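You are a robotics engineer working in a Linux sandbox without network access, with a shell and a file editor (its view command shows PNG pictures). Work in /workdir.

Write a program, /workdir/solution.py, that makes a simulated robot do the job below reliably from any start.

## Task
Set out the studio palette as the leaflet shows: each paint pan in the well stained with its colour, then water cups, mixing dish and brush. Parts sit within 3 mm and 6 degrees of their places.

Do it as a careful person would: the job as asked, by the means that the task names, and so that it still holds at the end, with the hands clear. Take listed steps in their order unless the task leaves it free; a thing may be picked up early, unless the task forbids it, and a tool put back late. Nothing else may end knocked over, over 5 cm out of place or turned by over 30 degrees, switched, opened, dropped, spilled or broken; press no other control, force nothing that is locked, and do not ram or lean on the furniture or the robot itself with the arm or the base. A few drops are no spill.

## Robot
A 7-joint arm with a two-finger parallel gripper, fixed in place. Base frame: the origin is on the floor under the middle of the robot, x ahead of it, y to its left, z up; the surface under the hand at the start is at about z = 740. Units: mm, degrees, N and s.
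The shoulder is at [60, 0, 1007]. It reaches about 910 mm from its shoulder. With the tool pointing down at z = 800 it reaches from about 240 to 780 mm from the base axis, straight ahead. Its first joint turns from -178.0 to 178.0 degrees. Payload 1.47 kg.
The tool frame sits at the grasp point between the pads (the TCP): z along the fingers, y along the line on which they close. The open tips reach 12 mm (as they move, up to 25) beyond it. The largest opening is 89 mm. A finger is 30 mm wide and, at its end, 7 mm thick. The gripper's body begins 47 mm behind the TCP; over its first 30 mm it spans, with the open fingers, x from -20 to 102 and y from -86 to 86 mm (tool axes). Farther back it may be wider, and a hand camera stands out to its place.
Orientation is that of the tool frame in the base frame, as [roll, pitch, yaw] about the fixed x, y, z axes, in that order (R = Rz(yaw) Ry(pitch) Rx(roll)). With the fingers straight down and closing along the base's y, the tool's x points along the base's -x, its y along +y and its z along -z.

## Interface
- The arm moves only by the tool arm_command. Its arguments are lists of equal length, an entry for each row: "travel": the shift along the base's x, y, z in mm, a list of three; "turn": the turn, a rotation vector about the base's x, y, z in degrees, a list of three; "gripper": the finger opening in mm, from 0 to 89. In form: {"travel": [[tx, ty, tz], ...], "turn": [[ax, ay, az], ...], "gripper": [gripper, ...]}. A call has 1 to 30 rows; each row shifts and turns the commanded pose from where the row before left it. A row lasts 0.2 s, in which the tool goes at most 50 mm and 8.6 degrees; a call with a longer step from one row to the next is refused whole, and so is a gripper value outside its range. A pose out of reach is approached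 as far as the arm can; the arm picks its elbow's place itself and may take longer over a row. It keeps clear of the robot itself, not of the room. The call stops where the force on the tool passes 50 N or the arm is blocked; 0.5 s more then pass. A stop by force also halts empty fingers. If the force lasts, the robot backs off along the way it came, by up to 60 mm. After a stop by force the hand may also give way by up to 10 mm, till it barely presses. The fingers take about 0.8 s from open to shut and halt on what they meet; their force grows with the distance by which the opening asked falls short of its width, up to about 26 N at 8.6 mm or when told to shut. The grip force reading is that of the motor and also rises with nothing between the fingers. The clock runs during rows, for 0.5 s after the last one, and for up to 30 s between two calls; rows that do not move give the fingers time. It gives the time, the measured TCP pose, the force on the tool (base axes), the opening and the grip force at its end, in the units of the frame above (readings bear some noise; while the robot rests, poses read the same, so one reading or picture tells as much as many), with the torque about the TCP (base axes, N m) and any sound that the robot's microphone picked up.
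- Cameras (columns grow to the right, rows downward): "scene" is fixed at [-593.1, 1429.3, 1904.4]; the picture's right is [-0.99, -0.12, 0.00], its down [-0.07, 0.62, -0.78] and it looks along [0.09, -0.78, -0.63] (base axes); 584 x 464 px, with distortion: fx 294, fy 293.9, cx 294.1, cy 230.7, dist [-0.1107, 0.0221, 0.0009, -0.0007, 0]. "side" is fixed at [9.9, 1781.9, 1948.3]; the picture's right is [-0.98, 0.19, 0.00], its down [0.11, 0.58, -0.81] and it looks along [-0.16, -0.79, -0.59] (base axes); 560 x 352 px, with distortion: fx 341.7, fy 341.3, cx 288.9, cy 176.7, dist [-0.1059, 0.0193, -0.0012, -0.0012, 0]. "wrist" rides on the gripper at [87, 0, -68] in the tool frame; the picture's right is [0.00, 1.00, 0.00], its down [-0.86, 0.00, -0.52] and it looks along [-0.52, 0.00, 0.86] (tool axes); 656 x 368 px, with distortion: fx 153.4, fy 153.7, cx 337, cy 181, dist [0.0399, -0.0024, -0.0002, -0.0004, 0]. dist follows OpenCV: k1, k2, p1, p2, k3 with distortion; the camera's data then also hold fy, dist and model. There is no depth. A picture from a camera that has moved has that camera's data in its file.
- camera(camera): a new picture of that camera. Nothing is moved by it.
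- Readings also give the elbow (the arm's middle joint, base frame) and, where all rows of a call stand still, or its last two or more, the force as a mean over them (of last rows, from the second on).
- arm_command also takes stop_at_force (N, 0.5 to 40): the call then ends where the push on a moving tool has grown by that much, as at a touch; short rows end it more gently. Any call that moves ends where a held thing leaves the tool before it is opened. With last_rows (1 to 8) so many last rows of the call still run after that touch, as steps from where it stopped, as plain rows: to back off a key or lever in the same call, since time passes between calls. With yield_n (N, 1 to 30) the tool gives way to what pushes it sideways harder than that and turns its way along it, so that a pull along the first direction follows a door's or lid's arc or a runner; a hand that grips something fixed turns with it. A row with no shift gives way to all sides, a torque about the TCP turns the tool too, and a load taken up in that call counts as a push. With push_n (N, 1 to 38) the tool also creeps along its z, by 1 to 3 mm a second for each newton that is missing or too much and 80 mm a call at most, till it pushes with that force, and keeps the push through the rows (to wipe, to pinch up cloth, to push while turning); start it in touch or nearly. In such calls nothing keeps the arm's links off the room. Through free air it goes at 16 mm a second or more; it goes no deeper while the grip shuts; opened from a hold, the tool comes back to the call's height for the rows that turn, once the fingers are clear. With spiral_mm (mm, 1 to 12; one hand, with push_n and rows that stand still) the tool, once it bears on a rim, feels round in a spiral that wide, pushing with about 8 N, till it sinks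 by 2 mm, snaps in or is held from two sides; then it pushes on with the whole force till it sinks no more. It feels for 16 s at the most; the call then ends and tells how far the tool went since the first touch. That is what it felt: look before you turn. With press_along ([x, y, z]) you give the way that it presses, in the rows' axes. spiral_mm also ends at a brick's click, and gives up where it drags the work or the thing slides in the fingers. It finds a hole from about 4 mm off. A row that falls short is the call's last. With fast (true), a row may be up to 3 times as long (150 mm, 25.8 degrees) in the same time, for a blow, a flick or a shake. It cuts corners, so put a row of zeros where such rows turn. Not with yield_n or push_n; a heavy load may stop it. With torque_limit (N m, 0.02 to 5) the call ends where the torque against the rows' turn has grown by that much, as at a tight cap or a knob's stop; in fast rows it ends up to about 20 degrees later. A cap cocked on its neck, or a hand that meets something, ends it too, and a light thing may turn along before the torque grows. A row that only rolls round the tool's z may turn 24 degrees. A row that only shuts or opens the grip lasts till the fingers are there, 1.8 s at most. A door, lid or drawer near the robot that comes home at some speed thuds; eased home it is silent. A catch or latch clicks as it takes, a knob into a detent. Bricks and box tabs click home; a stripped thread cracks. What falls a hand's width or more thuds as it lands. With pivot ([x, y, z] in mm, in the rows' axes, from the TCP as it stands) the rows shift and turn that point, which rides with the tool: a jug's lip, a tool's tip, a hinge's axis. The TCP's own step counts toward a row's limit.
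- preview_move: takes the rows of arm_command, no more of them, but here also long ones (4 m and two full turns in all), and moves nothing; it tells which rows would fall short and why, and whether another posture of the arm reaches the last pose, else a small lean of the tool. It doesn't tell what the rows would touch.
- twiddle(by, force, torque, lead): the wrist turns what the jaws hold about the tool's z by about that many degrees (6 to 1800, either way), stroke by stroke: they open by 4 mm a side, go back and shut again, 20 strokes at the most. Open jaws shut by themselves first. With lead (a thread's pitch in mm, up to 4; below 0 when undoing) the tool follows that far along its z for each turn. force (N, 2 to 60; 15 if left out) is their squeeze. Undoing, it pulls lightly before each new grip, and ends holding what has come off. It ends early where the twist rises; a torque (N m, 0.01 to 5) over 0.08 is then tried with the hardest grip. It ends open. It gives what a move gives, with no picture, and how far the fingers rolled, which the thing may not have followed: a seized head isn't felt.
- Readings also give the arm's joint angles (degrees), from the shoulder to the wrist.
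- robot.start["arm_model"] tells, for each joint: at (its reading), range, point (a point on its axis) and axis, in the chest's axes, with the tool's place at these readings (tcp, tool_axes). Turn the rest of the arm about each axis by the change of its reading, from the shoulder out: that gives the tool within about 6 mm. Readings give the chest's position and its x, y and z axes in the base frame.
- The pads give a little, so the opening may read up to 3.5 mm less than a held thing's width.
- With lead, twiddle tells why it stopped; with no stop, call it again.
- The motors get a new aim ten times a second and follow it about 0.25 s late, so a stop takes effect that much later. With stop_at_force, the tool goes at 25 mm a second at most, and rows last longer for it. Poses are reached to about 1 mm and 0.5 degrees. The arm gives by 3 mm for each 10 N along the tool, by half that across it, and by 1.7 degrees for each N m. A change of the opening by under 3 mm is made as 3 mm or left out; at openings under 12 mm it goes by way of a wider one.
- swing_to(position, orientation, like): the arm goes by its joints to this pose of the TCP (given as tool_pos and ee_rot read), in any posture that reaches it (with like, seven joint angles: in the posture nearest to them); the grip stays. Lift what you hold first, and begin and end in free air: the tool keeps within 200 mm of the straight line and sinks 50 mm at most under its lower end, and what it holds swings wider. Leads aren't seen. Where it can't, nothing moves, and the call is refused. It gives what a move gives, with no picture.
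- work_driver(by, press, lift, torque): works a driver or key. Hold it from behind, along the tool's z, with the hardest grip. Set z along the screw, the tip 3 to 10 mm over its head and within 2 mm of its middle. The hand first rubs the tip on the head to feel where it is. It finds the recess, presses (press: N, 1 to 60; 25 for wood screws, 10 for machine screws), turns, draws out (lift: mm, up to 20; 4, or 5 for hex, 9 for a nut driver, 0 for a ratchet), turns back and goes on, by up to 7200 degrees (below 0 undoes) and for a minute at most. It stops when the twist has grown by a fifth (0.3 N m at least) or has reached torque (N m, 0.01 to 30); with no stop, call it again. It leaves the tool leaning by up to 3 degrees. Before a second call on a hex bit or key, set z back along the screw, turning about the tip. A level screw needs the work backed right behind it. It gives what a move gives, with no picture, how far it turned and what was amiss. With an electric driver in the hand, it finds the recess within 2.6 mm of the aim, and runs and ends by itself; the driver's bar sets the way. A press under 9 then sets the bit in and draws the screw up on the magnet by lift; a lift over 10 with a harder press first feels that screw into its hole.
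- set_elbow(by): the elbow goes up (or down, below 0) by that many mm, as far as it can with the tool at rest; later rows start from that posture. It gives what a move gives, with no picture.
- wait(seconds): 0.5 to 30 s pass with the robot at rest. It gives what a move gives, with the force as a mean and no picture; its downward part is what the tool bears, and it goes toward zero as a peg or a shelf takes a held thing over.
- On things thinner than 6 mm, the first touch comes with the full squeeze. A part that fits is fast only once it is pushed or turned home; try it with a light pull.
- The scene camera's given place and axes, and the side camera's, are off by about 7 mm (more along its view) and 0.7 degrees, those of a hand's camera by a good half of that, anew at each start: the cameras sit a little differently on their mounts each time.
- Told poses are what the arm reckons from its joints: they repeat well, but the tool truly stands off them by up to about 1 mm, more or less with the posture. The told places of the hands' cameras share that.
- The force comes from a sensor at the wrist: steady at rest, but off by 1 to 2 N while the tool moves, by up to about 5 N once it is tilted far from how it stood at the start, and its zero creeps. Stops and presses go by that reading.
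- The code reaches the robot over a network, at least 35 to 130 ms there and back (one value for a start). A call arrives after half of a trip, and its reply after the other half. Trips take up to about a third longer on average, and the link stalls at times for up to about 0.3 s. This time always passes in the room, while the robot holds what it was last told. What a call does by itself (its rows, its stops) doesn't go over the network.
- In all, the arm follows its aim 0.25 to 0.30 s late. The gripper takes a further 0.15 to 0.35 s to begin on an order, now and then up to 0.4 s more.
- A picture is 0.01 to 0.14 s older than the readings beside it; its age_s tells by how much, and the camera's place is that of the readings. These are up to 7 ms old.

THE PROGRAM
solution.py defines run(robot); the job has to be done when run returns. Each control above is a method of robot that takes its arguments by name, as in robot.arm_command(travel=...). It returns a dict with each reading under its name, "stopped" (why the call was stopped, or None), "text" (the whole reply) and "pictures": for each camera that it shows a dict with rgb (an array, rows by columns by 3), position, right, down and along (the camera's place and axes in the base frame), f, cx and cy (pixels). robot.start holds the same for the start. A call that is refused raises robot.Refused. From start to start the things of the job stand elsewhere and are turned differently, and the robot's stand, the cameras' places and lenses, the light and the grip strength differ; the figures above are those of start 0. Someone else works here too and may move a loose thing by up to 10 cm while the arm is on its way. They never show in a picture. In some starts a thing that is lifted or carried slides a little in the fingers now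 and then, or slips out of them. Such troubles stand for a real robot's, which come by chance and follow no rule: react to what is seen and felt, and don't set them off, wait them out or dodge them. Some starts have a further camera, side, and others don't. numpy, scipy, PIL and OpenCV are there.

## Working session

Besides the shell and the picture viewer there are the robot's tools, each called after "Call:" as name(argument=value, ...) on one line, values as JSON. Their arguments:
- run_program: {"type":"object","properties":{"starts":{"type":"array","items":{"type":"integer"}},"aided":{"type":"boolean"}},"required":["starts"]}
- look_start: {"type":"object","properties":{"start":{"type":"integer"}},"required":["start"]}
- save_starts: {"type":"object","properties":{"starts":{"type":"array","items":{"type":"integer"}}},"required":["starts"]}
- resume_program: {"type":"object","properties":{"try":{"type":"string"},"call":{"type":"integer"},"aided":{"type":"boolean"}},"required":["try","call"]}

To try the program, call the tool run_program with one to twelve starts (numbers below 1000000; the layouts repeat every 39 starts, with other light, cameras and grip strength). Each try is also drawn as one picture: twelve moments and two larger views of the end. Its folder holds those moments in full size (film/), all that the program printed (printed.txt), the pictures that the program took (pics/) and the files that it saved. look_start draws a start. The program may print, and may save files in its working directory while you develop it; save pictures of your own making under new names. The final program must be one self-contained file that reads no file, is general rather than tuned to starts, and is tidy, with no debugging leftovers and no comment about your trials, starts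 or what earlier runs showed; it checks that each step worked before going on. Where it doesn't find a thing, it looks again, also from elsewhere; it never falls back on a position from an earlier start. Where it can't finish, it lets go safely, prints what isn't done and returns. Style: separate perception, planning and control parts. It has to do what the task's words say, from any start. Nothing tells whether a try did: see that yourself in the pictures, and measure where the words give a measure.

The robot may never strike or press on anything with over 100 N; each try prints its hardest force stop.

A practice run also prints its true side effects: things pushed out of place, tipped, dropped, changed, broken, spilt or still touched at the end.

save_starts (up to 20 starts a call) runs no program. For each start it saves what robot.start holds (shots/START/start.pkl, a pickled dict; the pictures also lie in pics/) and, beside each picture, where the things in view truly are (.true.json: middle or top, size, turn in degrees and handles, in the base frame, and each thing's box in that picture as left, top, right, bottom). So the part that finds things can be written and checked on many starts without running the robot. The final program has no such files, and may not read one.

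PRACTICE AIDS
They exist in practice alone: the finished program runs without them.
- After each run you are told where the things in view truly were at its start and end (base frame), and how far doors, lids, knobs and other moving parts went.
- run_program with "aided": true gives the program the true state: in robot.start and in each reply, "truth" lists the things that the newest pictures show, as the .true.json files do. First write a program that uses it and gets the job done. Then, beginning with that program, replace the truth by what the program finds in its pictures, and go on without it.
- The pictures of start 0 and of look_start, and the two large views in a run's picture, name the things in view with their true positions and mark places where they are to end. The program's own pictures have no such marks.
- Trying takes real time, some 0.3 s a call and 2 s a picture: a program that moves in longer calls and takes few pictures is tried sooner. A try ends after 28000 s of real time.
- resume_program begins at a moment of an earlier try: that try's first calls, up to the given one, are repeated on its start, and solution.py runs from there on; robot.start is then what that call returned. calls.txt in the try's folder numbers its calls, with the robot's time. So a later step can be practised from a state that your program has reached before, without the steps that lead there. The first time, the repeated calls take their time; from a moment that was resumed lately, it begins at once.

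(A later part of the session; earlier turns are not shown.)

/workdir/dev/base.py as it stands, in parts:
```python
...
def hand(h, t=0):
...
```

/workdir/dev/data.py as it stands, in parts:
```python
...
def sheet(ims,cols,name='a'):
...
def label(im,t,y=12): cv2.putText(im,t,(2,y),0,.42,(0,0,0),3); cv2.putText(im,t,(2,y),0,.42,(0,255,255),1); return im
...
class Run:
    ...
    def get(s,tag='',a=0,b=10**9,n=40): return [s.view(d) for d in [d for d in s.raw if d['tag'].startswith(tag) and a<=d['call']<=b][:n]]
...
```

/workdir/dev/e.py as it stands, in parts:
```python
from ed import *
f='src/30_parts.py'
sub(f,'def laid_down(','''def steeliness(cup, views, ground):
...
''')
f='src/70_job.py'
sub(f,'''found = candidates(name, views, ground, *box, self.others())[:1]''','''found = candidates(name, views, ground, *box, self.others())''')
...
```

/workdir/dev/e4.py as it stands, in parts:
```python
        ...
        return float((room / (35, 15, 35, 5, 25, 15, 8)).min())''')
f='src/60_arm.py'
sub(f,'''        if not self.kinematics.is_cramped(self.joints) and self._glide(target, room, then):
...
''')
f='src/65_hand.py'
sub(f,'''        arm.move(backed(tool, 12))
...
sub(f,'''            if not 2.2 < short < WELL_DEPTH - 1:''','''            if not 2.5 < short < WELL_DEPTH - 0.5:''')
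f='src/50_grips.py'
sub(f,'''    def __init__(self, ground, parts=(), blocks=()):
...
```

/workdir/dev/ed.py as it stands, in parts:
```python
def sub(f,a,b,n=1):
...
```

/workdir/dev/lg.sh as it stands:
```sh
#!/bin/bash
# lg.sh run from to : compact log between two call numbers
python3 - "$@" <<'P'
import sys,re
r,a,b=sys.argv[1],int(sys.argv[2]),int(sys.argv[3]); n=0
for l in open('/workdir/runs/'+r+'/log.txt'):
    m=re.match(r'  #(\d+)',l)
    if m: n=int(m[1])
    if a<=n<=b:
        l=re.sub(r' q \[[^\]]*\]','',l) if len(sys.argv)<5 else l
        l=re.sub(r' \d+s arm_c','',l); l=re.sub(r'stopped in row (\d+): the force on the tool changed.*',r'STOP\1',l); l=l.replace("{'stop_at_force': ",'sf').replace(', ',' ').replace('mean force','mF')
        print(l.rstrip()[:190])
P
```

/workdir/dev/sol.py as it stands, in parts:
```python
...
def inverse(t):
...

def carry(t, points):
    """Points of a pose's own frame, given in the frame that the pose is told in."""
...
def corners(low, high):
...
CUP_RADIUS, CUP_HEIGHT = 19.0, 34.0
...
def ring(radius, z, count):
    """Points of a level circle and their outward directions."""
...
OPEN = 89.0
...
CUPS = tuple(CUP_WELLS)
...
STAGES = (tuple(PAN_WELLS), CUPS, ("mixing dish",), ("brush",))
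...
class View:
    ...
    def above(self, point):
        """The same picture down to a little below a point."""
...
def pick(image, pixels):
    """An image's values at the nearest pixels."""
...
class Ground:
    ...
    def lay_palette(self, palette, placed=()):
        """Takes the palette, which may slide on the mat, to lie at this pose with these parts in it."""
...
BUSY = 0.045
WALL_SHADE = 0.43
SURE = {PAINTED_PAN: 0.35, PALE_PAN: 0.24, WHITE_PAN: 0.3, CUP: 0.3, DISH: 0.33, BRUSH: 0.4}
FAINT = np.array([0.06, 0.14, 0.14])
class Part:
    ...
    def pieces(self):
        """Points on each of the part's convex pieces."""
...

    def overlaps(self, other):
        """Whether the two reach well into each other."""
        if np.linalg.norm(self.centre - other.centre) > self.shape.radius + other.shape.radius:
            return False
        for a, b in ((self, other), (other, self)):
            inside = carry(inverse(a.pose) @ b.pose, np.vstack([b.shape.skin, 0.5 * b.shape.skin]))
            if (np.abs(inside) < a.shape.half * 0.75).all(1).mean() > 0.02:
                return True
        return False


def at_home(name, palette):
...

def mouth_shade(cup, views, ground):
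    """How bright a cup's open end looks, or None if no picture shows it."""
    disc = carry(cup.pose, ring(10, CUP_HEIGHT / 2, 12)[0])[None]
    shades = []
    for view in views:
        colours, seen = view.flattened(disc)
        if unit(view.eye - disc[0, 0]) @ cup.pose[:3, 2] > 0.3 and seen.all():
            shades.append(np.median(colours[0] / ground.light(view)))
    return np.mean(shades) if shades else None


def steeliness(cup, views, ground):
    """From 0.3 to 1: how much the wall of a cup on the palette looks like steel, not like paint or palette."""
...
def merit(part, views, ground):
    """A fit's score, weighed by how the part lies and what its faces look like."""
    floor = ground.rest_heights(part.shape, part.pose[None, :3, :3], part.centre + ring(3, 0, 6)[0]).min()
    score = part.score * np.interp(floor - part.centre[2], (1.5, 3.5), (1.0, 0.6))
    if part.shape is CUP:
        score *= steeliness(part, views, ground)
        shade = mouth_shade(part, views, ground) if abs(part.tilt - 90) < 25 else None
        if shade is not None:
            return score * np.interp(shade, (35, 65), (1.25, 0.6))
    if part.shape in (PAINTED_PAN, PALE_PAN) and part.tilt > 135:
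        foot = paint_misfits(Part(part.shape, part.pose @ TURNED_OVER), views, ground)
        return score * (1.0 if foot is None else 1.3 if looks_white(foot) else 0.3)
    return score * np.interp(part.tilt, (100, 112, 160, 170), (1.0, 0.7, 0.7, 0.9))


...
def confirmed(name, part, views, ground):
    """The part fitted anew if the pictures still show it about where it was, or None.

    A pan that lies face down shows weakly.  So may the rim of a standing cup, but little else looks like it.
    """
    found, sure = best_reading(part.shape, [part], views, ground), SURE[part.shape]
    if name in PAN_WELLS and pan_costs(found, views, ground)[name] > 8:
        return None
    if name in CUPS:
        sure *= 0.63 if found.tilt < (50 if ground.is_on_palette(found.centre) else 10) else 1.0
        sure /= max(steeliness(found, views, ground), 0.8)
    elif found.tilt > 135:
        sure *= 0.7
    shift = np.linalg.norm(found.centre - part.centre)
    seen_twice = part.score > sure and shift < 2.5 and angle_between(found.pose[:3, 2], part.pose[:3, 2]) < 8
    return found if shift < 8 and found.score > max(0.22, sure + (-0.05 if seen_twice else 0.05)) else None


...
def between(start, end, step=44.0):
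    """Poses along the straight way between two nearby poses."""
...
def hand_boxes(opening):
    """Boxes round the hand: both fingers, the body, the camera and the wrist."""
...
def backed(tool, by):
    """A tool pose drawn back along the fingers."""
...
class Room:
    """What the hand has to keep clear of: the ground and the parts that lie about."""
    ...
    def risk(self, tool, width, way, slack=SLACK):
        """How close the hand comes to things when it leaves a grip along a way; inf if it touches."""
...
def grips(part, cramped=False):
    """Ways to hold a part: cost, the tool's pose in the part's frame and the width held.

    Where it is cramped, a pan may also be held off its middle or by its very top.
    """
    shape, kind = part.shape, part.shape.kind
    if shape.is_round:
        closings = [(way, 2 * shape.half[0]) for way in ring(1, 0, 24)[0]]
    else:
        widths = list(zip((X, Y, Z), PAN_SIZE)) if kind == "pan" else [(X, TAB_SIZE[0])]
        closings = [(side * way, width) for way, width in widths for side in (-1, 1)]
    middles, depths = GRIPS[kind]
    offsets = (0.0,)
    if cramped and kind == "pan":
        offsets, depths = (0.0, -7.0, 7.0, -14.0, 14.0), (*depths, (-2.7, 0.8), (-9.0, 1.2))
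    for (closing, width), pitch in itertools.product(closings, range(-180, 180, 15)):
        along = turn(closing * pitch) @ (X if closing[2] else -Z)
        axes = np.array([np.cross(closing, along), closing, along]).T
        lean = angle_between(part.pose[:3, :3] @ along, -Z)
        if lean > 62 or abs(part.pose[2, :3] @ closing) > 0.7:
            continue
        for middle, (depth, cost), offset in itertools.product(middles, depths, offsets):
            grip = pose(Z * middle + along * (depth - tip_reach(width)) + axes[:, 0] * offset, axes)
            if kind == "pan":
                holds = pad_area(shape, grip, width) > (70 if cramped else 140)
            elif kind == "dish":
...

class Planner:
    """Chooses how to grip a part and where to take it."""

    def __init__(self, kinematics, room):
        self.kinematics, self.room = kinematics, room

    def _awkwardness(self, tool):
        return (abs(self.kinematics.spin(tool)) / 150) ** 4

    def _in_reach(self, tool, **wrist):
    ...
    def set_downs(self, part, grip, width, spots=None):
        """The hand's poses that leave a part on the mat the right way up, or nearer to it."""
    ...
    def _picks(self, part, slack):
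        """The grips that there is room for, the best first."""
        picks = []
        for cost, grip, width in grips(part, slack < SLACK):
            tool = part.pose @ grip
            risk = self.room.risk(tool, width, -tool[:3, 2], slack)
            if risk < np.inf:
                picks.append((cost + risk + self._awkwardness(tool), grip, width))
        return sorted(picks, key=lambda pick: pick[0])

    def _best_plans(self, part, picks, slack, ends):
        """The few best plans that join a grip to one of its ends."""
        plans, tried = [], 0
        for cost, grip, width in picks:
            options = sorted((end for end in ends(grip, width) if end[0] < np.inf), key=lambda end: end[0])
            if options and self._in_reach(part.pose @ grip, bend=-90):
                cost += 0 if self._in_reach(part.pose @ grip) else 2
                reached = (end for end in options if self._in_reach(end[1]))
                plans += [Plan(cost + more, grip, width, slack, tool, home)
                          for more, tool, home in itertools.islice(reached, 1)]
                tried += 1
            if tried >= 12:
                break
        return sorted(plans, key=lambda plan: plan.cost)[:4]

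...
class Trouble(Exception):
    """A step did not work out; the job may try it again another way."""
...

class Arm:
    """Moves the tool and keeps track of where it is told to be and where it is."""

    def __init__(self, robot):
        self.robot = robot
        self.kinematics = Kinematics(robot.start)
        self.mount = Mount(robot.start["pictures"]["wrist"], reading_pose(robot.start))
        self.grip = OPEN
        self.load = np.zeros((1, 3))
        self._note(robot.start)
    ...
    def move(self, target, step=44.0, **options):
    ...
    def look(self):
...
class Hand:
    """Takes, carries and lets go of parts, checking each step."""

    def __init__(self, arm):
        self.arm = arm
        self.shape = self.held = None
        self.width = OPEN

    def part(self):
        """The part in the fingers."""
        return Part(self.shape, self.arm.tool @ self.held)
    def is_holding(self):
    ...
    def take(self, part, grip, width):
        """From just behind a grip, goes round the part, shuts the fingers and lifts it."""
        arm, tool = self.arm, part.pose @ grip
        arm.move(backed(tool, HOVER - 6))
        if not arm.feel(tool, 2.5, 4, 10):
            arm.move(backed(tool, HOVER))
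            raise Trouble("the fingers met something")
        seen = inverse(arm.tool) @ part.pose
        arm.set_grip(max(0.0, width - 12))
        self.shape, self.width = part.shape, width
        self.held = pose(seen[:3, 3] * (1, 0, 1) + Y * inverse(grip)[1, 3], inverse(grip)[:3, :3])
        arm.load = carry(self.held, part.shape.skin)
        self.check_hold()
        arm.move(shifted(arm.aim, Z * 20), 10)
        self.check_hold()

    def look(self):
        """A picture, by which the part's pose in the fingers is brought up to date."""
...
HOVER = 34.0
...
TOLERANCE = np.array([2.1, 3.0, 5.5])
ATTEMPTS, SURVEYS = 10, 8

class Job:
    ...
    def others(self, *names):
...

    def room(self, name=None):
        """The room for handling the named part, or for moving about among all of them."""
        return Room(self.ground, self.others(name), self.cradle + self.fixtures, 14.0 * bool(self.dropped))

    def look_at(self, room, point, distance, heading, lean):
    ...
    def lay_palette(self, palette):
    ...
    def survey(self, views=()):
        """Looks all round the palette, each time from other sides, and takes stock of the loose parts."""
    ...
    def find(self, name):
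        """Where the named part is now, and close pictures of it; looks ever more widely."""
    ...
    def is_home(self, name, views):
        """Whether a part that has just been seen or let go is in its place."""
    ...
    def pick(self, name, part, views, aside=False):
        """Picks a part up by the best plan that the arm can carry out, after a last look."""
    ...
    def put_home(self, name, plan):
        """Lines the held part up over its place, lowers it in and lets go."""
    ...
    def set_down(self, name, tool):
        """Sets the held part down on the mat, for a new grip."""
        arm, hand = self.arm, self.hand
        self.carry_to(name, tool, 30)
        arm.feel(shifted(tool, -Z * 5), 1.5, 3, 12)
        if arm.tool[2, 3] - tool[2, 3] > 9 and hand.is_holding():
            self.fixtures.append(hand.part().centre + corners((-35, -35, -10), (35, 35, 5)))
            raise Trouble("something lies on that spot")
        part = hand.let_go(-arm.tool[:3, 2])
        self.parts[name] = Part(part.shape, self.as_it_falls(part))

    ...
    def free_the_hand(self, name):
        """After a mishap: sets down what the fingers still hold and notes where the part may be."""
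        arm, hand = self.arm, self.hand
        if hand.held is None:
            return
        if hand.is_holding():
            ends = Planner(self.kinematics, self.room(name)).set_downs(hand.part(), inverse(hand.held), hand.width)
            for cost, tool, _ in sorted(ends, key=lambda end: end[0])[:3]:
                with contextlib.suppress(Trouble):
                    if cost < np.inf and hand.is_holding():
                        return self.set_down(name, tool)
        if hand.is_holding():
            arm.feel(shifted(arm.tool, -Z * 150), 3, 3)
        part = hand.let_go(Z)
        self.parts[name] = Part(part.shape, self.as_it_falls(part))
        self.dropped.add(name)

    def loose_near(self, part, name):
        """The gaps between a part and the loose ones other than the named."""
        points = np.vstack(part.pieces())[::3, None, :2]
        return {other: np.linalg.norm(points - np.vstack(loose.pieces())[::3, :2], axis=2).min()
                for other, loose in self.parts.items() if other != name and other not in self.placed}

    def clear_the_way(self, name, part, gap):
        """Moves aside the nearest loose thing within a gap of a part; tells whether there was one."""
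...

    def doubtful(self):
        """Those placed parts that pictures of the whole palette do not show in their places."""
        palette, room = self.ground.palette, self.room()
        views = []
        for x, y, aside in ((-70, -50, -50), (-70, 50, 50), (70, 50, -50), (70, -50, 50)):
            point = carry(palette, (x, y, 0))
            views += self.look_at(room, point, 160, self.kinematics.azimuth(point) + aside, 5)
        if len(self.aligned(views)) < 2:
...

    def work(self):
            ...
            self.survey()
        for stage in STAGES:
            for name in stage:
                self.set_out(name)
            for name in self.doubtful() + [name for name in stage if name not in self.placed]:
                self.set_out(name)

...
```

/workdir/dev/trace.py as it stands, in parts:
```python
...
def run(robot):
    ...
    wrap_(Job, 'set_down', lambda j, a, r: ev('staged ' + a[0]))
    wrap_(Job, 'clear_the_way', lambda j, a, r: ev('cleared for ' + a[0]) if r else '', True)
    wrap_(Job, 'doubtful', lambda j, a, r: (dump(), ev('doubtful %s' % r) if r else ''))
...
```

```bash
cd /workdir/dev && export OMP_NUM_THREADS=1 && ./lg.sh 020_start43 812 846 | grep -v "^  #\|off \|palette_nearby\|lay_palette\|shot" | cut -c1-170; ./lg.sh 020_start97 1444 1470 | grep -v "^  #\|off \|palette_nearby\|lay_palette\|shot" | cut -c1-170; cat > t48.py <<'E'
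from data import *
ims=[]
for name,a,b in (('020_start43',838,846),('020_start97',1461,1469)):
    R=Run(name); G=R.G
    for v in R.get('',a,b)[-2:]:
        im=np.clip(v.rgb,0,255).astype(np.uint8)[:,:,::-1].copy(); ims.append(label(im,'%s #%d'%(name[-2:],v.call)))
sheet(ims,2)
E
python3 t48.py; sed -n 1,60p ../src/40_kinematics.py
```

```text
<<<< take None [1.1 0.0 21.1]
<<< pick <plan 1.8 w11+9 tz[1.0 -0.0 -0.0] home>
>>> put_home [brush <plan 1.8 w11+9 tz[1.0 -0.0 -0.0] home>] #812 1552s
FORCED DROP brush [ 1. 57. 65.]
!!! put_home TROUBLE the arm was stopped on its way
!! bring_home TROUBLE the arm was stopped on its way
>> free_the_hand [brush] #815 1555s
<< free_the_hand None
>> bring_home [brush] #818 1558s
<<< clear_the_way False
>>> seek [brush <brush [-0.7 56.7 15.2] tilt 91 yaw 167 s0.00>] #818 1558s
>>>> look_closely [brush <brush [-0.7 56.7 15.2] tilt 91 yaw 167 s0.00>] #818 1558s
<<<<< confirmed None best <brush [-1.1 61.9 14.4] tilt 90 yaw 90 s0.20>
<<<<< candidates [<brush [2.0 53.2 23.6] tilt 102 yaw -26 s0.25>]
<<<<< confirmed None best <brush [2.2 52.6 23.3] tilt 102 yaw -6 s0.25>
<<<< look_closely [None [V V V V]]
<<<< candidates [<brush [0.6 105.5 -8.5] tilt 91 yaw 260 s0.46> <brush [-74.6 -40.1 19.8] tilt 80 yaw 38 s0.29> <brush [-73.7 -44.7 11.6] tilt 90 yaw 90 s0.26>]
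>>>> look_closely [brush <brush [0.6 105.5 -8.5] tilt 91 yaw 260 s0.46>] #839 1609s
<<<<< confirmed <brush [0.9 104.8 -8.5] tilt 91 yaw 219 s0.65> best <brush [0.9 104.8 -8.5] tilt 91 yaw 219 s0.65>
<<<< look_closely [<brush [0.9 104.8 -8.5] tilt 91 yaw 219 s0.65> [V V]]
<<< seek [<brush [0.9 104.8 -8.5] tilt 91 yaw 219 s0.65> [V V]]
<<< is_home False
>>> pick [brush <brush [0.9 104.8 -8.5] tilt 91 yaw 180 s0.65> [V V]] #845 1625s
<<< pick None
<<< clear_the_way False
!! bring_home TROUBLE there is no way to grip it
>> free_the_hand [brush] #845 1625s
<< free_the_hand None
>> bring_home [brush] #845 1625s
<<< clear_the_way False
>>> seek [brush <brush [0.9 104.8 -8.5] tilt 91 yaw 180 s0.65>] #845 1625s
>>>> look_closely [brush <brush [0.9 104.8 -8.5] tilt 91 yaw 180 s0.65>] #845 1625s
FORCED DROP brush [  -0. -114.   47.]
!!! put_home TROUBLE the arm was stopped on its way
!! bring_home TROUBLE the arm was stopped on its way
>> free_the_hand [brush] #1444 2763s
<< free_the_hand None
>> bring_home [brush] #1447 2766s
<<< clear_the_way False
>>> seek [brush <brush [-0.9 -113.9 8.3] tilt 90 yaw 225 s0.00>] #1447 2766s
>>>> look_closely [brush <brush [-0.9 -113.9 8.3] tilt 90 yaw 225 s0.00>] #1447 2766s
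<<<<< confirmed None best <brush [-0.2 -115.4 9.2] tilt 92 yaw 168 s0.04>
<<<<< candidates []
<<<< look_closely [None [V V]]
<<<< candidates [<brush [-4.1 -45.6 8.8] tilt 88 yaw 82 s0.46> <brush [111.3 -244.2 8.9] tilt 87 yaw 157 s0.26>]
>>>> look_closely [brush <brush [-4.1 -45.6 8.8] tilt 88 yaw 82 s0.46>] #1462 2794s
<<<<< confirmed <brush [-3.5 -44.7 10.3] tilt 86 yaw -59 s0.54> best <brush [-3.5 -44.7 10.3] tilt 86 yaw -59 s0.54>
<<<< look_closely [<brush [-3.5 -44.7 10.3] tilt 86 yaw -59 s0.54> [V V]]
<<< seek [<brush [-3.5 -44.7 10.3] tilt 86 yaw -59 s0.54> [V V]]
<<< is_home False
>>> pick [brush <brush [-3.5 -44.7 10.3] tilt 86 yaw 1 s0.54> [V V]] #1468 2810s
<<< pick None
<<< clear_the_way False
!! bring_home TROUBLE there is no way to grip it
>> free_the_hand [brush] #1468 2810s
<< free_the_hand None
>> bring_home [brush] #1468 2810s
<<< clear_the_way False
>>> seek [brush <brush [-3.5 -44.7 10.3] tilt 86 yaw 1 s0.54>] #1468 2810s
>>>> look_closely [brush <brush [-3.5 -44.7 10.3] tilt 86 yaw 1 s0.54>] #1468 2810s
# =============================================================================
# Planning: postures and paths
# =============================================================================


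class Kinematics:
    """The arm's chain, from the model that the robot gives at the start."""

    def __init__(self, start):
        model = start["arm_model"]
        chest = pose(start["chest position"], np.array(start["chest axes"], float).T)
        self.zero = np.array(model["at"], float)
        self.limits = np.array(model["range"], float)
        self.points = carry(chest, model["point"])
        self.axes = unit(np.array(model["axis"], float) @ chest[:3, :3].T)
        self.tool = pose(carry(chest, model["tcp"]), reading_pose(start)[:3, :3])
        self.shoulder = self.points[1]

    def forward(self, joints):
        """The tool's pose and how it changes with each joint (per degree)."""
        chain, points, axes = np.eye(4), [], []
        for point, axis, angle in zip(self.points, self.axes, joints - self.zero):
            points.append(chain[:3, :3] @ point + chain[:3, 3])
            axes.append(chain[:3, :3] @ axis)
            rotation = turn(axis * angle)
            chain = chain @ pose(point - rotation @ point, rotation)
        tool, axes = chain @ self.tool, np.array(axes)
        return tool, np.vstack([np.radians(np.cross(axes, tool[:3, 3] - points)).T / 5, axes.T])

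    def azimuth(self, point):
        return bearing(point - self.shoulder)

    def spin(self, tool):
        """How far the camera's side is turned from pointing away from the robot."""
        outward = self.azimuth(tool[:3, 3])
        upright = Rotation.align_vectors([-Z], [tool[:3, 2]])[0].as_matrix()
        return wrap(bearing(upright @ tool[:3, 0]) - outward)

    def posture(self, tool, bend=15.0):
        """Elbow-up joint angles for a tool pose, well inside all limits, or None.

        The wrist is bent by so much at least, for a straight one may spin round to its stops.
        """
        wrist = tool[:3, 3] - 247 * tool[:3, 2]
        if not 130 < np.linalg.norm((wrist - self.shoulder)[:2]) < 730:
            return None
        joints = np.array([self.azimuth(wrist), 15, 0, 100, 0, 60, -self.spin(tool)], float)
        for _ in range(40):
            now, slope = self.forward(joints)
            error = np.r_[(tool[:3, 3] - now[:3, 3]) / 5,
                          np.degrees(cv2.Rodrigues(tool[:3, :3] @ now[:3, :3].T)[0].ravel())]
            if np.abs(error).max() < 0.1:
                joints[6] = wrap(joints[6])
                inside = (joints > self.limits[:, 0] + 10) & (joints < self.limits[:, 1] - 10)
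                easy = joints[3] > 38 and abs(joints[4]) < 105 and joints[5] > bend
                return joints if inside.all() and easy else None
            slope[:, 2] = 0
            change = slope.T @ np.linalg.solve(slope @ slope.T + 0.002 * np.eye(6), error)
            joints = joints + change * min(1.0, 25 / np.abs(change).max())
        return None
```

View /workdir/view/a.png

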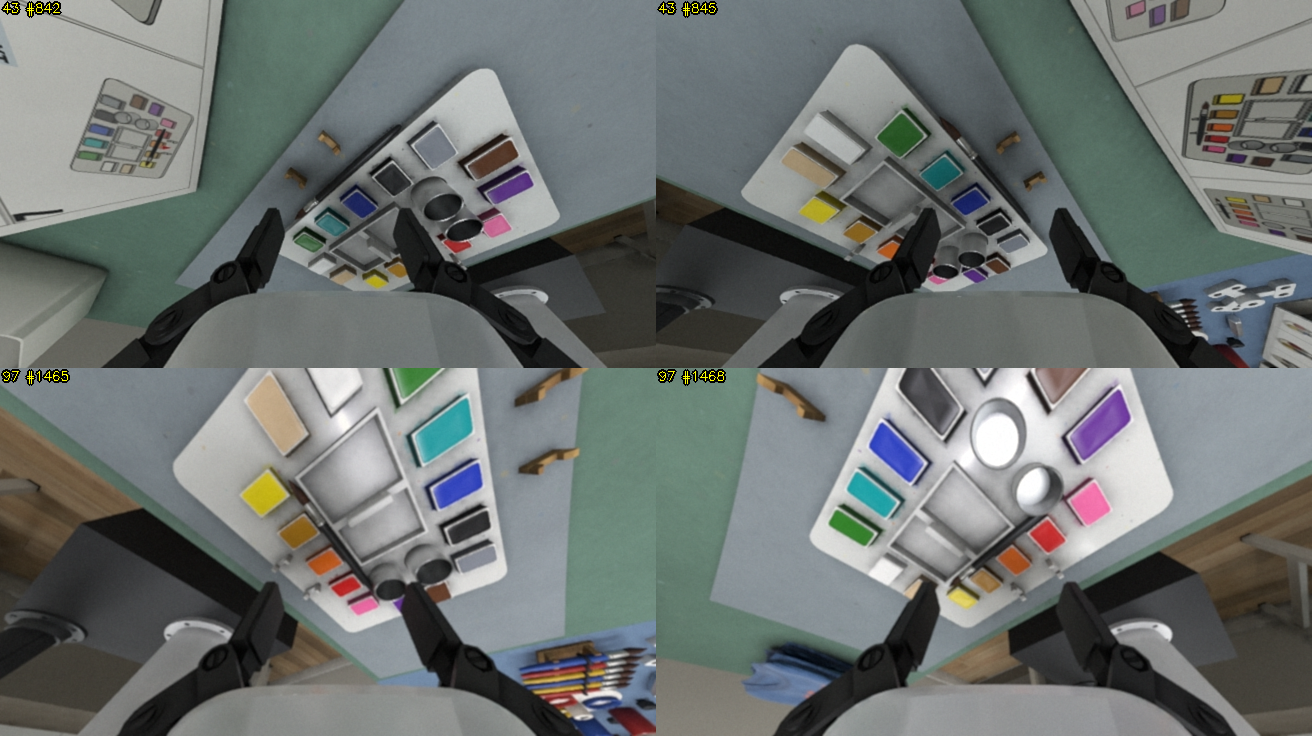

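```bash
cd /workdir/runs && for r in 0*; do if [ -f $r/log.txt ] && ! grep -q "FORCED DROP" $r/log.txt; then grep -H -B3 "held thing\|left the\|slipped" $r/log.txt | grep "#" | grep -i "held\|left the\|slip" | cut -c1-250; fi; done | head -30; ls | wc -l; for r in 018* 020*; do grep -h -A0 "held\b.*left\|left the" $r/log.txt | cut -c1-200 | head -3; done | head
```

```text
013_start1/log.txt:  #112 283s arm_c 10  [621.9, 82.4, 838.8] [-162.3, 8.7, 22.4] F [-0.3, 0.5, -0.9] w 13.6 0.2 q [9, 38, -8, 84, 19, 74, -27] stopped in row 4: the held thing left the tool; the commanded pose is now the measured one
013_start1/log.txt:  #192 412s arm_c 11  [541.5, 117.9, 836.2] [179.9, -0.1, -15.8] F [-0.5, 0.1, 0.1] w 25.8 0.0 q [36, 16, -24, 121, 9, 44, 23] stopped in row 4: the held thing left the tool; the commanded pose is now the measured one
014_start16/log.txt:  #538 1074s arm_c 11  [494.8, 297.4, 833.3] [179.9, -0.1, 45.1] F [0.1, 0.3, 0.1] w 25.9 0.0 q [58, 22, -25, 114, 13, 46, -20] stopped in row 11: the held thing left the tool; the commanded pose is now the measured one
014_start22/log.txt:  #182 433s arm_c 3  [374.0, -319.7, 804.7] [-179.9, -0.2, -56.7] F [0.0, -0.1, 0.1] w 25.6 0.0 q [-36, 11, -9, 133, 3, 36, 9] stopped in row 3: the held thing left the tool; the commanded pose is now the measured one
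014_start3/log.txt:  #544 918s arm_c 13  [448.7, 313.6, 847.1] [-174.7, -11.4, 29.7] F [0.1, -1.1, -0.6] w 26.1 0.1 q [95, 17, -57, 130, 33, 32, -17] stopped in row 10: the held thing left the tool; the commanded pose is now the measured one
014_start3/log.txt:  #584 970s arm_c 3  [509.1, 296.8, 813.9] [-179.9, 0.3, -15.0] F [-0.2, -0.9, -0.5] w 26.1 0.1 q [87, 45, -63, 108, 48, 58, 18] stopped in row 3: the held thing left the tool; the commanded pose is now the measured one
014_start37/log.txt:  #102 292s arm_c 15  [747.8, 126.1, 811.6] [-180.0, 0.1, 40.4] F [-0.2, -0.3, -0.2] w 25.6 0.0 q [8, 58, 4, 54, -4, 68, -28] stopped in row 1: the held thing left the tool; the commanded pose is now the measured one
014_start8/log.txt:  #412 721s arm_c 13  [485.9, 256.4, 795.2] [-180.0, 15.3, 30.8] F [-0.8, -0.2, 0.3] w 26.0 0.1 q [44, 30, -15, 105, 8, 62, -6] stopped in row 13: the held thing left the tool; the commanded pose is now the measured one
016_start17/log.txt:  #110 276s arm_c 17  [443.4, 358.9, 823.9] [-179.9, 0.2, 135.3] F [-0.2, 0.1, 0.3] w 25.5 0.0 q [37, 21, 6, 114, -4, 44, -90] stopped in row 17: the held thing left the tool; the commanded pose is now the measured one
016_start17/log.txt:  #199 417s arm_c 15  [540.9, 112.4, 846.0] [-165.4, -1.7, -24.0] F [0.0, -0.5, 0.2] w 25.5 0.1 q [30, 10, -20, 130, 26, 34, 13] stopped in row 6: the held thing left the tool; the commanded pose is now the measured one
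016_start23/log.txt:  #220 549s arm_c 15  [491.5, 355.8, 837.7] [-174.7, -6.0, 106.4] F [-0.4, -0.9, 0.4] w 25.9 0.1 q [64, 31, -32, 101, 28, 58, -87] stopped in row 10: the held thing left the tool; the commanded pose is now the measured one
017_start28/log.txt:  #212 521s arm_c 11  [349.7, 592.6, 805.4] [-180.0, -0.1, -44.9] F [0.2, 0.3, -0.1] w 25.5 0.2 q [82, 51, -27, 74, 23, 61, 97] stopped in row 11: the held thing left the tool; the commanded pose is now the measured one
017_start28/log.txt:  #515 1069s arm_c 12  [560.7, 485.3, 820.7] [-179.9, -0.1, 45.2] F [0.1, 0.3, -0.5] w 26.3 0.1 q [38, 58, 12, 55, -10, 69, 3] stopped in row 1: the held thing left the tool; the commanded pose is now the measured one
017_start35/log.txt:  #427 994s arm_c 19  [373.6, -16.0, 806.3] [179.8, -0.1, -0.1] F [-0.4, 0.1, 0.4] w 14.1 0.0 q [28, -14, -33, 160, -14, 32, 8] stopped in row 19: the held thing left the tool; the commanded pose is now the measured one
017_start35/log.txt:  #552 1220s arm_c 10  [455.1, -79.7, 845.5] [179.8, 0.0, 18.5] F [-0.3, 0.1, -0.6] w 25.6 0.1 q [76, -23, -87, 139, -32, 47, -6] stopped in row 8: the held thing left the tool; the commanded pose is now the measured one
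019_start36/log.txt:  #350 928s arm_c 18  [381.2, 276.6, 835.5] [-179.9, -0.3, 24.4] F [-0.5, -0.2, 0.3] w 14.4 0.0 q [-40, 21, 81, 136, -30, 45, 39] stopped in row 14: the held thing left the tool; the commanded pose is now the measured one
019_start58/log.txt:  #416 1169s arm_c 15  [391.8, 212.1, 839.4] [174.1, 4.5, 26.7] F [-0.2, -0.2, 0.1] w 14.0 0.1 q [-50, 12, 85, 137, -22, 50, 25] stopped in row 11: the held thing left the tool; the commanded pose is now the measured one
019_start58/log.txt:  #766 1800s arm_c 3  [428.3, 253.4, 816.0] [-179.8, -0.2, 1.7] F [0.1, 0.0, 0.0] w 0.0 16.4 q [12, 10, 22, 133, -6, 37, 37] stopped in row 3: the held thing left the tool; the commanded pose is now the measured one
81
  #777 1501s arm_c 1  [443.9, 59.0, 822.9] [177.2, -0.2, -0.4] F [0.0, 0.3, 0.1] w 0.0 20.2 q [32, -1, -22, 144, -5, 37, 14] stopped in row 1: the held thing left the tool; the commanded pose is now t
  #240 637s arm_c 19  [646.5, 192.8, 838.5] [-164.4, -4.2, 63.7] F [0.4, -0.5, 0.6] w 25.5 0.0 q [-3, 47, 26, 74, -5, 71, -46] stopped in row 3: the held thing left the tool; the commanded pose is now
```

```bash
cd /workdir/runs && for r in 00* 01[0-79]*; do [ -f $r/log.txt ] && echo "$r: $(grep EVENTS $r/log.txt | tr ';' '\n' | grep -v 'staged\|EVENTS $' | tr '\n' ';' | cut -c1-300)"; done | grep -v ": $" ; sed -n 60,142p ../src/40_kinematics.py; sed -n 1,40p ../src/15_solids.py | head -0; sed -n 1,12p ../src/15_solids.py >/dev/null; tail -22 ../src/10_shapes.py >/dev/null; grep -n "def hand_points" -A22 ../src/*.py
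```

```text
009_start0: EVENTS short 4.1 grey #114; short 7.5 grey #120; jiggled 0.3 #121; short 7.0 black #149; short 7.4 black #155; jiggled -0.0 #156; short 6.3 blue #189; short 5.7 blue #195; jiggled 1.4 #196; unseated blue #200; short 7.8 blue #233; short 6.7 blue #239; jiggled 0.0 #240; unseated blue #244; short 6.5 
012_start0: EVENTS short 5.0 grey #107; short 4.1 black #133; short 5.5 black #137; jiggled 0.3 #138; slid blue [ 1.3  0.  -4. ] p-6.6 #158; slid blue [ 0.3  0.  -1.2] p-1.9 #160; slid blue [ 0.2  0.  -1.2] p-1.9 #162; short 6.1 blue #164; slid blue [ 3.   0.  -6.6] p-8.4 #166; slid blue [ 3.   0.  -6.6] p-8.4 
013_start0: EVENTS short 4.5 grey #107; short 4.5 black #133; short 4.5 purple #291; put_home:brush the part could not be lined up #592; put_home:brush the part could not be lined up #635; unseated brush #693; doubtful ['gold', 'orange', 'red', 'pink', 'brush'] #693;
013_start1: EVENTS put_home:grey the arm was stopped on its way #112; put_home:blue the arm was stopped on its way #192; slid green [ 0.4 -0.   3. ] p-0.8 #270; slid green [ 0.6 -0.   3. ] p-0.9 #272; clear_the_way:white there is no way to grip it #287; survey missing [] #437; survey missing [] #521; short 4.6 
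013_start15:  slid green [0.2 0.  2.2] p-1.0 #229; short 2.8 beige #281; clear_the_way:yellow there is no way to grip it #379; clear_the_way:yellow there is no way to grip it #388; clear_the_way:yellow there is no way to grip it #397; clear_the_way:yellow there is no way to grip it #406; clear_the_way:yellow the
013_start4:  short 2.1 teal #215; short 4.0 red #435; doubtful ['pink'] #477; short 4.6 first cup #501; short 5.3 first cup #505; jiggled 1.1 #506; doubtful ['brown', 'pink'] #589; doubtful ['pink'] #635; put_home:brush the part could not be lined up #678; unseated brush #706; doubtful ['green', 'purple', 'oran
014_start16: EVENTS survey missing ['blue', 'green', 'second cup'] #131; survey missing ['grey', 'blue', 'green', 'second cup'] #267; survey missing [] #327; short 3.4 black #368; short 3.3 black #373; jiggled 2.5 #374; unseated white #473; put_home:brown the arm was stopped on its way #538; survey missing [] #6
014_start2: EVENTS survey missing ['mixing dish'] #89; set_down:blue the place is out of reach #160; set_down:blue the place is out of reach #171; set_down:blue the place is out of reach #180; set_down:blue the place is out of reach #189; survey missing [] #633; doubtful ['blue'] #701;
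014_start22:  take:teal the part is not in the fingers #182; doubtful ['brown'] #507; short 2.6 second cup #554; doubtful ['first cup'] #570; doubtful ['blue', 'second cup'] #611; doubtful ['brush'] #663;
014_start3:  set_down:orange the place is out of reach #392; set_down:orange the place is out of reach #401; set_down:orange the place is out of reach #410; set_down:orange the place is out of reach #419; put_home:second cup the arm was stopped on its way #544; take:second cup the part is not in the fingers #58
014_start37: EVENTS put_home:grey the arm was stopped on its way #102; set_down:orange the place is out of reach #472; set_down:orange the place is out of reach #481; set_down:orange the place is out of reach #490; set_down:orange the place is out of reach #499; doubtful ['beige'] #588; doubtful ['beige'] #672;
014_start6: EVENTS set_down:black the place is out of reach #142; set_down:black the place is out of reach #151; set_down:black the place is out of reach #160; set_down:black the place is out of reach #169; take:blue the part is not in the fingers #211;
014_start8:  set_down:gold the arm was stopped on its way #412; doubtful ['gold'] #577; doubtful ['gold'] #617; doubtful ['brush'] #657; slid brush [-0.7  0.2  4. ] p0.0 #673; slid brush [-0.6  0.2  4.1] p0.0 #675;
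014_start9: EVENTS short 2.5 blue #156; survey missing [] #482; set_down:second cup the place is out of reach #590; set_down:second cup the place is out of reach #599; set_down:second cup the place is out of reach #608; set_down:second cup the place is out of reach #617;
015_start10:  put_home:red the arm was stopped on its way #455; put_home:first cup the arm was stopped on its way #568; survey missing [] #661; put_home:second cup the arm was stopped on its way #700; survey missing [] #781; put_home:mixing dish the arm was stopped on its way #832; bring_home:mixing dish there i
015_start11: EVENTS survey missing ['second cup'] #93; survey missing [] #150; put_home:black the arm was stopped on its way #214; put_home:teal the arm was stopped on its way #296; survey missing ['teal'] #398; survey missing ['teal'] #455; bring_home:teal it was not found #455; bring_home:yellow there is no wa
015_start12: EVENTS put_home:blue the arm was stopped on its way #145; survey missing ['blue'] #238; survey missing [] #295; bring_home:blue it was not found #319; put_home:white the arm was stopped on its way #381; short 3.6 white #423; put_home:purple the arm was stopped on its way #488; survey missing ['blue'
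015_start13: EVENTS put_home:green the arm was stopped on its way #195; put_home:orange the arm was stopped on its way #389; put_home:red the arm was stopped on its way #446; put_home:pink the arm was stopped on its way #503; put_home:second cup the arm was stopped on its way #613; survey missing [] #709; put_ho
015_start14: EVENTS put_home:grey the arm was stopped on its way #101; put_home:black the arm was stopped on its way #197; put_home:yellow the arm was stopped on its way #433; set_down:red the arm was stopped on its way #563; put_home:pink the arm was stopped on its way #621; put_home:first cup the arm was stopp
015_start16: EVENTS put_home:green the arm was stopped on its way #210; put_home:white the arm was stopped on its way #289; pick:white the part has moved #316; pick:white the part has moved #325; pick:white the part has moved #334; short 7.3 white #352; unseated white #360; bring_home:white there is no way to gr
015_start5: EVENTS survey missing ['second cup'] #116; survey missing [] #219; put_home:grey the arm was stopped on its way #239; put_home:blue the arm was stopped on its way #319; bring_home:blue there is no way to grip it #346; bring_home:blue there is no way to grip it #355; bring_home:blue there is no way t
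015_start7:  put_home:black the arm was stopped on its way #142; put_home:pink the arm was stopped on its way #454; survey missing ['pink'] #538; survey missing ['pink'] #595; bring_home:pink it was not found #595; survey missing [] #664; survey missing ['pink'] #757; bring_home:pink it was not found #757; put_
016_start17: EVENTS put_home:grey the arm was stopped on its way #110; set_down:blue the arm was stopped on its way #199; unseated first cup #598; survey missing ['second cup'] #832; put_home:first cup the arm was stopped on its way #847; set_down:first cup the arm was stopped on its way #849; put_home:first cup
016_start18:  short 2.8 first cup #543;
016_start20:  take:second cup the fingers met something #483;
016_start21: EVENTS survey missing ['second cup'] #135; survey missing [] #192;
016_start23: EVENTS survey missing ['yellow'] #95; survey missing [] #155; put_home:blue the arm was stopped on its way #220; short 3.1 white #326; unseated white #330;
016_start24:  short 4.3 mixing dish #555;
016_start26:  take:beige the part is not in the fingers #249;
017_start27: EVENTS survey missing ['yellow'] #92; survey missing ['yellow'] #149; survey missing [] #233; doubtful ['grey'] #554; short 2.9 first cup #579;
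017_start28:  put_home:green the arm was stopped on its way #212; put_home:first cup the arm was stopped on its way #515;
017_start29:  short 3.3 second cup #556; doubtful ['second cup'] #572; unseated second cup #594;
017_start34:  take:yellow the fingers met something #352; pick:yellow the part has moved #364; unseated brush #622;
017_start35:  put_home:red the arm was stopped on its way #427; unseated first cup #531; put_home:second cup the arm was stopped on its way #552; doubtful ['first cup'] #717;
019_start36: EVENTS pick:grey the part has moved #96; put_home:yellow the arm was stopped on its way #350; slid mixing dish [-0.5  0.1  5.5] p-0.1 #631; slid mixing dish [-0.5  0.1  5.5] p-0.1 #633;
019_start38: EVENTS pick:teal the part has moved #162; jiggled -0.5 #461;
019_start40: EVENTS survey missing ['second cup'] #141; survey missing [] #198; jiggled -0.5 #593; jiggled 0.1 #616; unseated brush #691;
019_start50:  unseated white #256; unseated yellow #378; survey missing [] #662; jiggled 0.2 #681;
019_start54:  slid first cup [ 0.4 -0.   4. ] p-0.4 #553; slid first cup [ 0.4 -0.   4. ] p-0.3 #555; jiggled 1.1 #580;
019_start56:  pick:green the part has moved #225; jiggled 0.4 #539;
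019_start58: EVENTS survey missing ['mixing dish'] #100; survey missing [] #167; short 6.7 white #318; short 6.7 white #322; short 6.7 white #326; jiggled -0.3 #327; put_home:yellow the arm was stopped on its way #416; jiggled -0.5 #737; take:mixing dish the part is not in the fingers #766;
019_start71:  set_down:gold the place is out of reach #403; set_down:gold the place is out of reach #414; set_down:gold the place is out of reach #425; set_down:gold the place is out of reach #436;
        return None

    def freedom(self, joints):
        """How far the joints are from their limits; below 1 the posture is cramped."""
        room = np.minimum(joints - self.limits[:, 0], self.limits[:, 1] - joints)
        return float((room / (35, 15, 35, 5, 25, 15, 8)).min())

    def glide(self, start, end, joints):
        """Poses along a straight way, the wrist rolling the way that its joint allows."""
        first = -joints[6] + wrap(self.spin(start) + joints[6])
        roll = first - self.spin(end)
        unrolled = end[:3, :3] @ turn(-Z * roll)
        swing = turn_vector(unrolled @ start[:3, :3].T)
        shift = end[:3, 3] - start[:3, 3]
        total = swing + roll * start[:3, 2]
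        count = int(max(np.linalg.norm(shift) / 44, np.linalg.norm(total) / 7.5)) + 1
        return [pose(start[:3, 3] + shift * s, turn(swing * s) @ start[:3, :3] @ turn(Z * roll * s))
                for s in np.arange(1, count + 1) / count]


def reading_pose(reading):
    return pose(reading["tool_pos"],
                Rotation.from_euler("xyz", reading["ee_rot"], degrees=True).as_matrix())


def between(start, end, step=44.0):
    """Poses along the straight way between two nearby poses."""
    shift, swing = end[:3, 3] - start[:3, 3], turn_vector(end[:3, :3] @ start[:3, :3].T)
    count = int(max(np.linalg.norm(shift) / step, np.linalg.norm(swing) / 7.5)) + 1
    return [pose(start[:3, 3] + shift * s, turn(swing * s) @ start[:3, :3])
            for s in np.arange(1, count + 1) / count]


def nearest_on(path, tool):
    """The pose on a path of straight pieces that is nearest to the tool."""
    a, b = min(zip(path, path[1:]), key=lambda ends: np.linalg.norm((ends[0] + ends[1] - 2 * tool)[:3, 3]))
    way = unit(b[:3, 3] - a[:3, 3])
    return shifted(b, way * ((tool - b)[:3, 3] @ way))


def hand_boxes(opening):
    """Boxes round the hand: both fingers, the body, the camera and the wrist."""
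    half, tip = opening / 2, tip_reach(opening)
    return [((-15, half, tip - 40), (15, half + 9, tip)),
            ((-15, -half - 9, tip - 40), (15, -half, tip)),
            ((-20, -half - 24, -47), (20, half + 24, tip - 38)),
            ((-22, -half - 42, -77), (22, half + 42, -47)),
            ((20, -48, -90), (102, 48, -47)),
            ((-42, -62, -150), (42, 62, -77)),
            ((-52, -52, -290), (52, 52, -150))]


@functools.lru_cache(maxsize=None)
def hand_points(opening):
    """Points on the hand's surface; close together on the fingers."""
    points = []
    for index, (low, high) in enumerate(hand_boxes(opening)):
        spacing = (4, 4, 10, 12, 12, 20, 25)[index]
        lines = [np.linspace(a, b, int(abs(b - a) / spacing) + 2) for a, b in zip(low, high)]
        grid = np.stack(np.meshgrid(*lines), -1).reshape(-1, 3)
        points.append(grid[((grid == low) | (grid == high)).any(1)])
    return np.vstack(points)


def lowest_point(tool, opening):
    """The height of the hand's lowest point."""
    return (hand_points(round(opening)) @ tool[2, :3]).min() + tool[2, 3]


def backed(tool, by):
    """A tool pose drawn back along the fingers."""
    return shifted(tool, -by * tool[:3, 2])


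def viewpoint(target, distance, heading, lean, floor):
    """The tool's pose from which the camera faces a point, the hand above a floor."""
    axes = hand_axes(heading, lean)
    sight = axes @ CAMERA_AXIS
    tool = pose(target - sight * distance - axes @ CAMERA_PLACE, axes)
    short = max(0.0, floor - lowest_point(tool, OPEN))
    return shifted(tool, sight * short / sight[2])


../src/40_kinematics.py:113:def hand_points(opening):
../src/40_kinematics.py-114-    """Points on the hand's surface; close together on the fingers."""
../src/40_kinematics.py-115-    points = []
../src/40_kinematics.py-116-    for index, (low, high) in enumerate(hand_boxes(opening)):
../src/40_kinematics.py-117-        spacing = (4, 4, 10, 12, 12, 20, 25)[index]
../src/40_kinematics.py-118-        lines = [np.linspace(a, b, int(abs(b - a) / spacing) + 2) for a, b in zip(low, high)]
../src/40_kinematics.py-119-        grid = np.stack(np.meshgrid(*lines), -1).reshape(-1, 3)
../src/40_kinematics.py-120-        points.append(grid[((grid == low) | (grid == high)).any(1)])
../src/40_kinematics.py-121-    return np.vstack(points)
../src/40_kinematics.py-122-
../src/40_kinematics.py-123-
../src/40_kinematics.py-124-def lowest_point(tool, opening):
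../src/40_kinematics.py-125-    """The height of the hand's lowest point."""
../src/40_kinematics.py-126-    return (hand_points(round(opening)) @ tool[2, :3]).min() + tool[2, 3]
../src/40_kinematics.py-127-
../src/40_kinematics.py-128-
../src/40_kinematics.py-129-def backed(tool, by):
../src/40_kinematics.py-130-    """A tool pose drawn back along the fingers."""
../src/40_kinematics.py-131-    return shifted(tool, -by * tool[:3, 2])
../src/40_kinematics.py-132-
../src/40_kinematics.py-133-
../src/40_kinematics.py-134-def viewpoint(target, distance, heading, lean, floor):
../src/40_kinematics.py-135-    """The tool's pose from which the camera faces a point, the hand above a floor."""
```

```bash
cd /workdir/dev && cp sol.py sol_020.py && cat > e1.py <<'E'
from ed import *
f='src/30_parts.py'
sub(f,'''def mouth_shade(cup, views, ground):
    """How bright a cup's open end looks, or None if no picture shows it."""
    disc = carry(cup.pose, ring(10, CUP_HEIGHT / 2, 12)[0])[None]
    shades = []
    for view in views:
''','''def mouth_shade(cup, views, ground):
    """How bright the open end of a lying cup looks, or None if it stands or no picture shows that end."""
    disc = carry(cup.pose, ring(10, CUP_HEIGHT / 2, 12)[0])[None]
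    shades = []
    for view in views if abs(cup.tilt - 90) < 25 else ():
''')
sub(f,'''        score *= steeliness(part, views, ground)
        shade = mouth_shade(part, views, ground) if abs(part.tilt - 90) < 25 else None
        if shade is not None:
            return score * np.interp(shade, (35, 65), (1.25, 0.6))
''','''        shade = mouth_shade(part, views, ground)
        if shade is not None and shade < MOUTH_SHADE:
            return score * 1.4
        score *= steeliness(part, views, ground)
        if shade is not None:
            return score * np.interp(shade, (MOUTH_SHADE, 65), (1.1, 0.6))
''')
sub(f,"WALL_SHADE = 0.43\n","WALL_SHADE, MOUTH_SHADE = 0.43, 37.0\n")
sub(f,'''    A pan that lies face down shows weakly.  So may the rim of a standing cup, but little else looks like it.
''','''    A pan that lies face down shows weakly.  So may a cup, but little else looks like its rim or its black mouth.
''')
sub(f,'''    if name in CUPS:
        sure *= 0.63 if''','''    if name in CUPS and (mouth_shade(found, views, ground) or np.inf) < MOUTH_SHADE:
        sure *= 0.5
    elif name in CUPS:
        sure *= 0.6 if''')
sub(f,"found.score > max(0.22, sure","found.score > max(0.21, sure")

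f='src/60_arm.py'
sub(f,'''class Arm:
''','''class Blocked(Trouble):
    """Something is in the way that was not known to be there, or that is not there any more."""


class Arm:
''')
f='src/65_hand.py'
sub(f,'''        self.width = OPEN

''','''        self.width = OPEN
        self.snags = []

''')
sub(f,'''            arm.move(backed(tool, HOVER))
            raise Trouble("the fingers met something")
''','''            for low, high in hand_boxes(arm.grip)[:2]:
                self.snags.append(carry(arm.tool, corners((*low[:2], high[2]), high)))
            arm.move(backed(tool, HOVER))
            raise Blocked("the fingers met something")
''')
sub(f,'''    """Takes, carries and lets go of parts, checking each step."""
''','''    """Takes, carries and lets go of parts, checking each step; notes where the fingertips snag."""
''')

f='src/50_grips.py'
sub(f,'''    Where it is cramped, a pan may also be held off its middle or by its very top.
''','''    Where it is cramped, a pan or the brush may also be held off its middle or by its very top.
''')
sub(f,'''(*depths, (-2.7, 0.8), (-9.0, 1.2))
''','''(*depths, (-2.7, 0.8), (-9.0, 1.2))
    elif cramped and kind == "brush":
        middles, depths = (0.0, *range(-66, 67, 12)), (*depths, (2.5, 0.9), (0.6, 2.5))
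''')

f='src/70_job.py'
sub(f,"ATTEMPTS, SURVEYS = 10, 8","ATTEMPTS, SURVEYS = 12, 12")
sub(f,'''        return Room(self.ground, self.others(name), self.cradle + self.fixtures, 14.0 * bool(self.dropped))
''','''        blocks = self.cradle + self.fixtures + self.hand.snags
        return Room(self.ground, self.others(name), blocks, 14.0 * bool(self.dropped))
''')
sub(f,'raise Trouble("something lies on that spot")','raise Blocked("something lies on that spot")')
sub(f,'''        if hand.is_holding():
            ends = Planner(self.kinematics, self.room(name)).set_downs(hand.part(), inverse(hand.held), hand.width)
            for cost, tool, _ in sorted(ends, key=lambda end: end[0])[:3]:
                with contextlib.suppress(Trouble):
                    if cost < np.inf and hand.is_holding():
                        return self.set_down(name, tool)
''','''        for rank in range(3):
            if hand.is_holding():
                ends = Planner(self.kinematics, self.room(name)).set_downs(hand.part(), inverse(hand.held), hand.width)
                for _, tool, _ in cheapest(ends)[rank:rank + 1]:
                    with contextlib.suppress(Trouble):
                        return self.set_down(name, tool)
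''')
between(f,'    def loose_near(self, part, name):','    def doubtful(self):','''    def clear_the_way(self, part, gap, names):
        """Moves aside the nearest of the named things within a gap of a part; tells whether there was one."""
        near = {name: np.linalg.norm(self.parts[name].centre - part.centre) / 4 + self.parts[name].gap(part)
                for name in names if self.parts[name].gap(part) < gap}
        for name in sorted(near, key=near.get)[:2]:
            self.mark(name, placed=False)
            try:
                plan = self.pick(name, *self.find(name), aside=True)
                if plan:
                    self.set_down(name, plan.release)
                    return True
            except Lost:
                continue
            finally:
                self.free_the_hand(name)
        return False

    def make_room(self, name, part):
        """For a part that cannot be gripped: moves a loose neighbour aside or, failing that, a placed one."""
        if self.hand.snags:
            self.hand.snags.clear()
        elif not (self.clear_the_way(part, 55, self.loose(name)) or self.clear_the_way(part, 12, list(self.placed))):
            raise Blocked("there is no way to grip it")

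    def bring_home(self, name):
        """One go at a part; tells whether it is then in its place."""
        self.clear_the_way(at_home(name, self.ground.palette), 12, self.loose(name))
        part, views = self.find(name)
        if self.is_home(name, views):
            return True
        plan = self.pick(name, part, views)
        if plan is None:
            self.make_room(name, part)
        elif plan.home is None:
            self.set_down(name, plan.release)
        else:
            self.put_home(name, plan)
            return self.is_home(name, [self.arm.look()])
        return False

    def set_out(self, name):
        """Brings one part to its place, in as many goes as that takes; where it is blocked, looks round anew."""
        self.mark(name, placed=False)
        self.hand.snags.clear()
        last_survey = min(self.surveys + 2, SURVEYS)
        for _ in range(ATTEMPTS):
            try:
                if self.bring_home(name):
                    self.dropped.discard(name)
                    return self.mark(name, placed=True)
            except Lost:
                return
            except Trouble as trouble:
                self.free_the_hand(name)
                if isinstance(trouble, Blocked) and self.surveys < last_survey:
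                    self.survey()

''')
sub(f,'''    def room(self, name=None):
''','''    def loose(self, name):
        """The names of the other parts that are yet to be placed."""
        return [other for other in self.parts if other != name and other not in self.placed]

    def mark(self, name, placed):
        self.placed = self.placed | {name} if placed else self.placed - {name}
        self.lay_palette(self.ground.palette)

    def room(self, name=None):
''')
sub(f,'''        for stage in STAGES:
            for name in stage:
                self.set_out(name)
            for name in self.doubtful() + [name for name in stage if name not in self.placed]:
''','''        due = []
        for stage in STAGES:
            due += stage
            for name in stage:
                self.set_out(name)
            for name in self.doubtful() + [name for name in due if name not in self.placed]:
''')
f='src/30_parts.py'
sub(f,'''    def overlaps(self, other):
''','''    def gap(self, other):
        """The distance between the two, seen from above."""
        mine, theirs = (np.vstack(part.pieces())[::3, :2] for part in (self, other))
        return np.linalg.norm(mine[:, None] - theirs, axis=2).min()

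    def overlaps(self, other):
''')
f='src/50_grips.py'
sub(f,'''class Planner:
''','''def cheapest(options):
    """Those options that are possible, by their cost, which each has as its first entry."""
    return sorted((option for option in options if option[0] < np.inf), key=lambda option: option[0])


class Planner:
''')
sub(f,'''            risk = self.room.risk(tool, width, -tool[:3, 2], slack)
            if risk < np.inf:
                picks.append((cost + risk + self._awkwardness(tool), grip, width))
        return sorted(picks, key=lambda pick: pick[0])
''','''            risk = self.room.risk(tool, width, -tool[:3, 2], slack)
            picks.append((cost + risk + (self._awkwardness(tool) if risk < np.inf else 0), grip, width))
        return cheapest(picks)
''')
sub(f,"options = sorted((end for end in ends(grip, width) if end[0] < np.inf), key=lambda end: end[0])","options = cheapest(ends(grip, width))")
sub(f,"return sorted(plans, key=lambda plan: plan.cost)[:4]","return cheapest(plans)[:4]")
E
python3 e1.py && sed -i "s/wrap_(Job, 'clear_the_way', lambda j, a, r: ev('cleared for ' + a\[0\]) if r else '', True)/wrap_(Job, 'clear_the_way', lambda j, a, r: ev('cleared %s' % a[1]) if r else '', True)/" trace.py && grep -n "clear_the_way" trace.py && cd .. && dev/build.sh log.py trace.py && awk 'length>120' dev/sol.py | cut -c1-60
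```

```text
55:    wrap_(Job, 'clear_the_way', lambda j, a, r: ev('cleared %s' % a[1]) if r else '', True)
        maps -= 0.6 * np.roll(np.where([[[[0]]], [[[1]]], [[
        likely = candidates(CUPS[0], views, self.ground, *se
```

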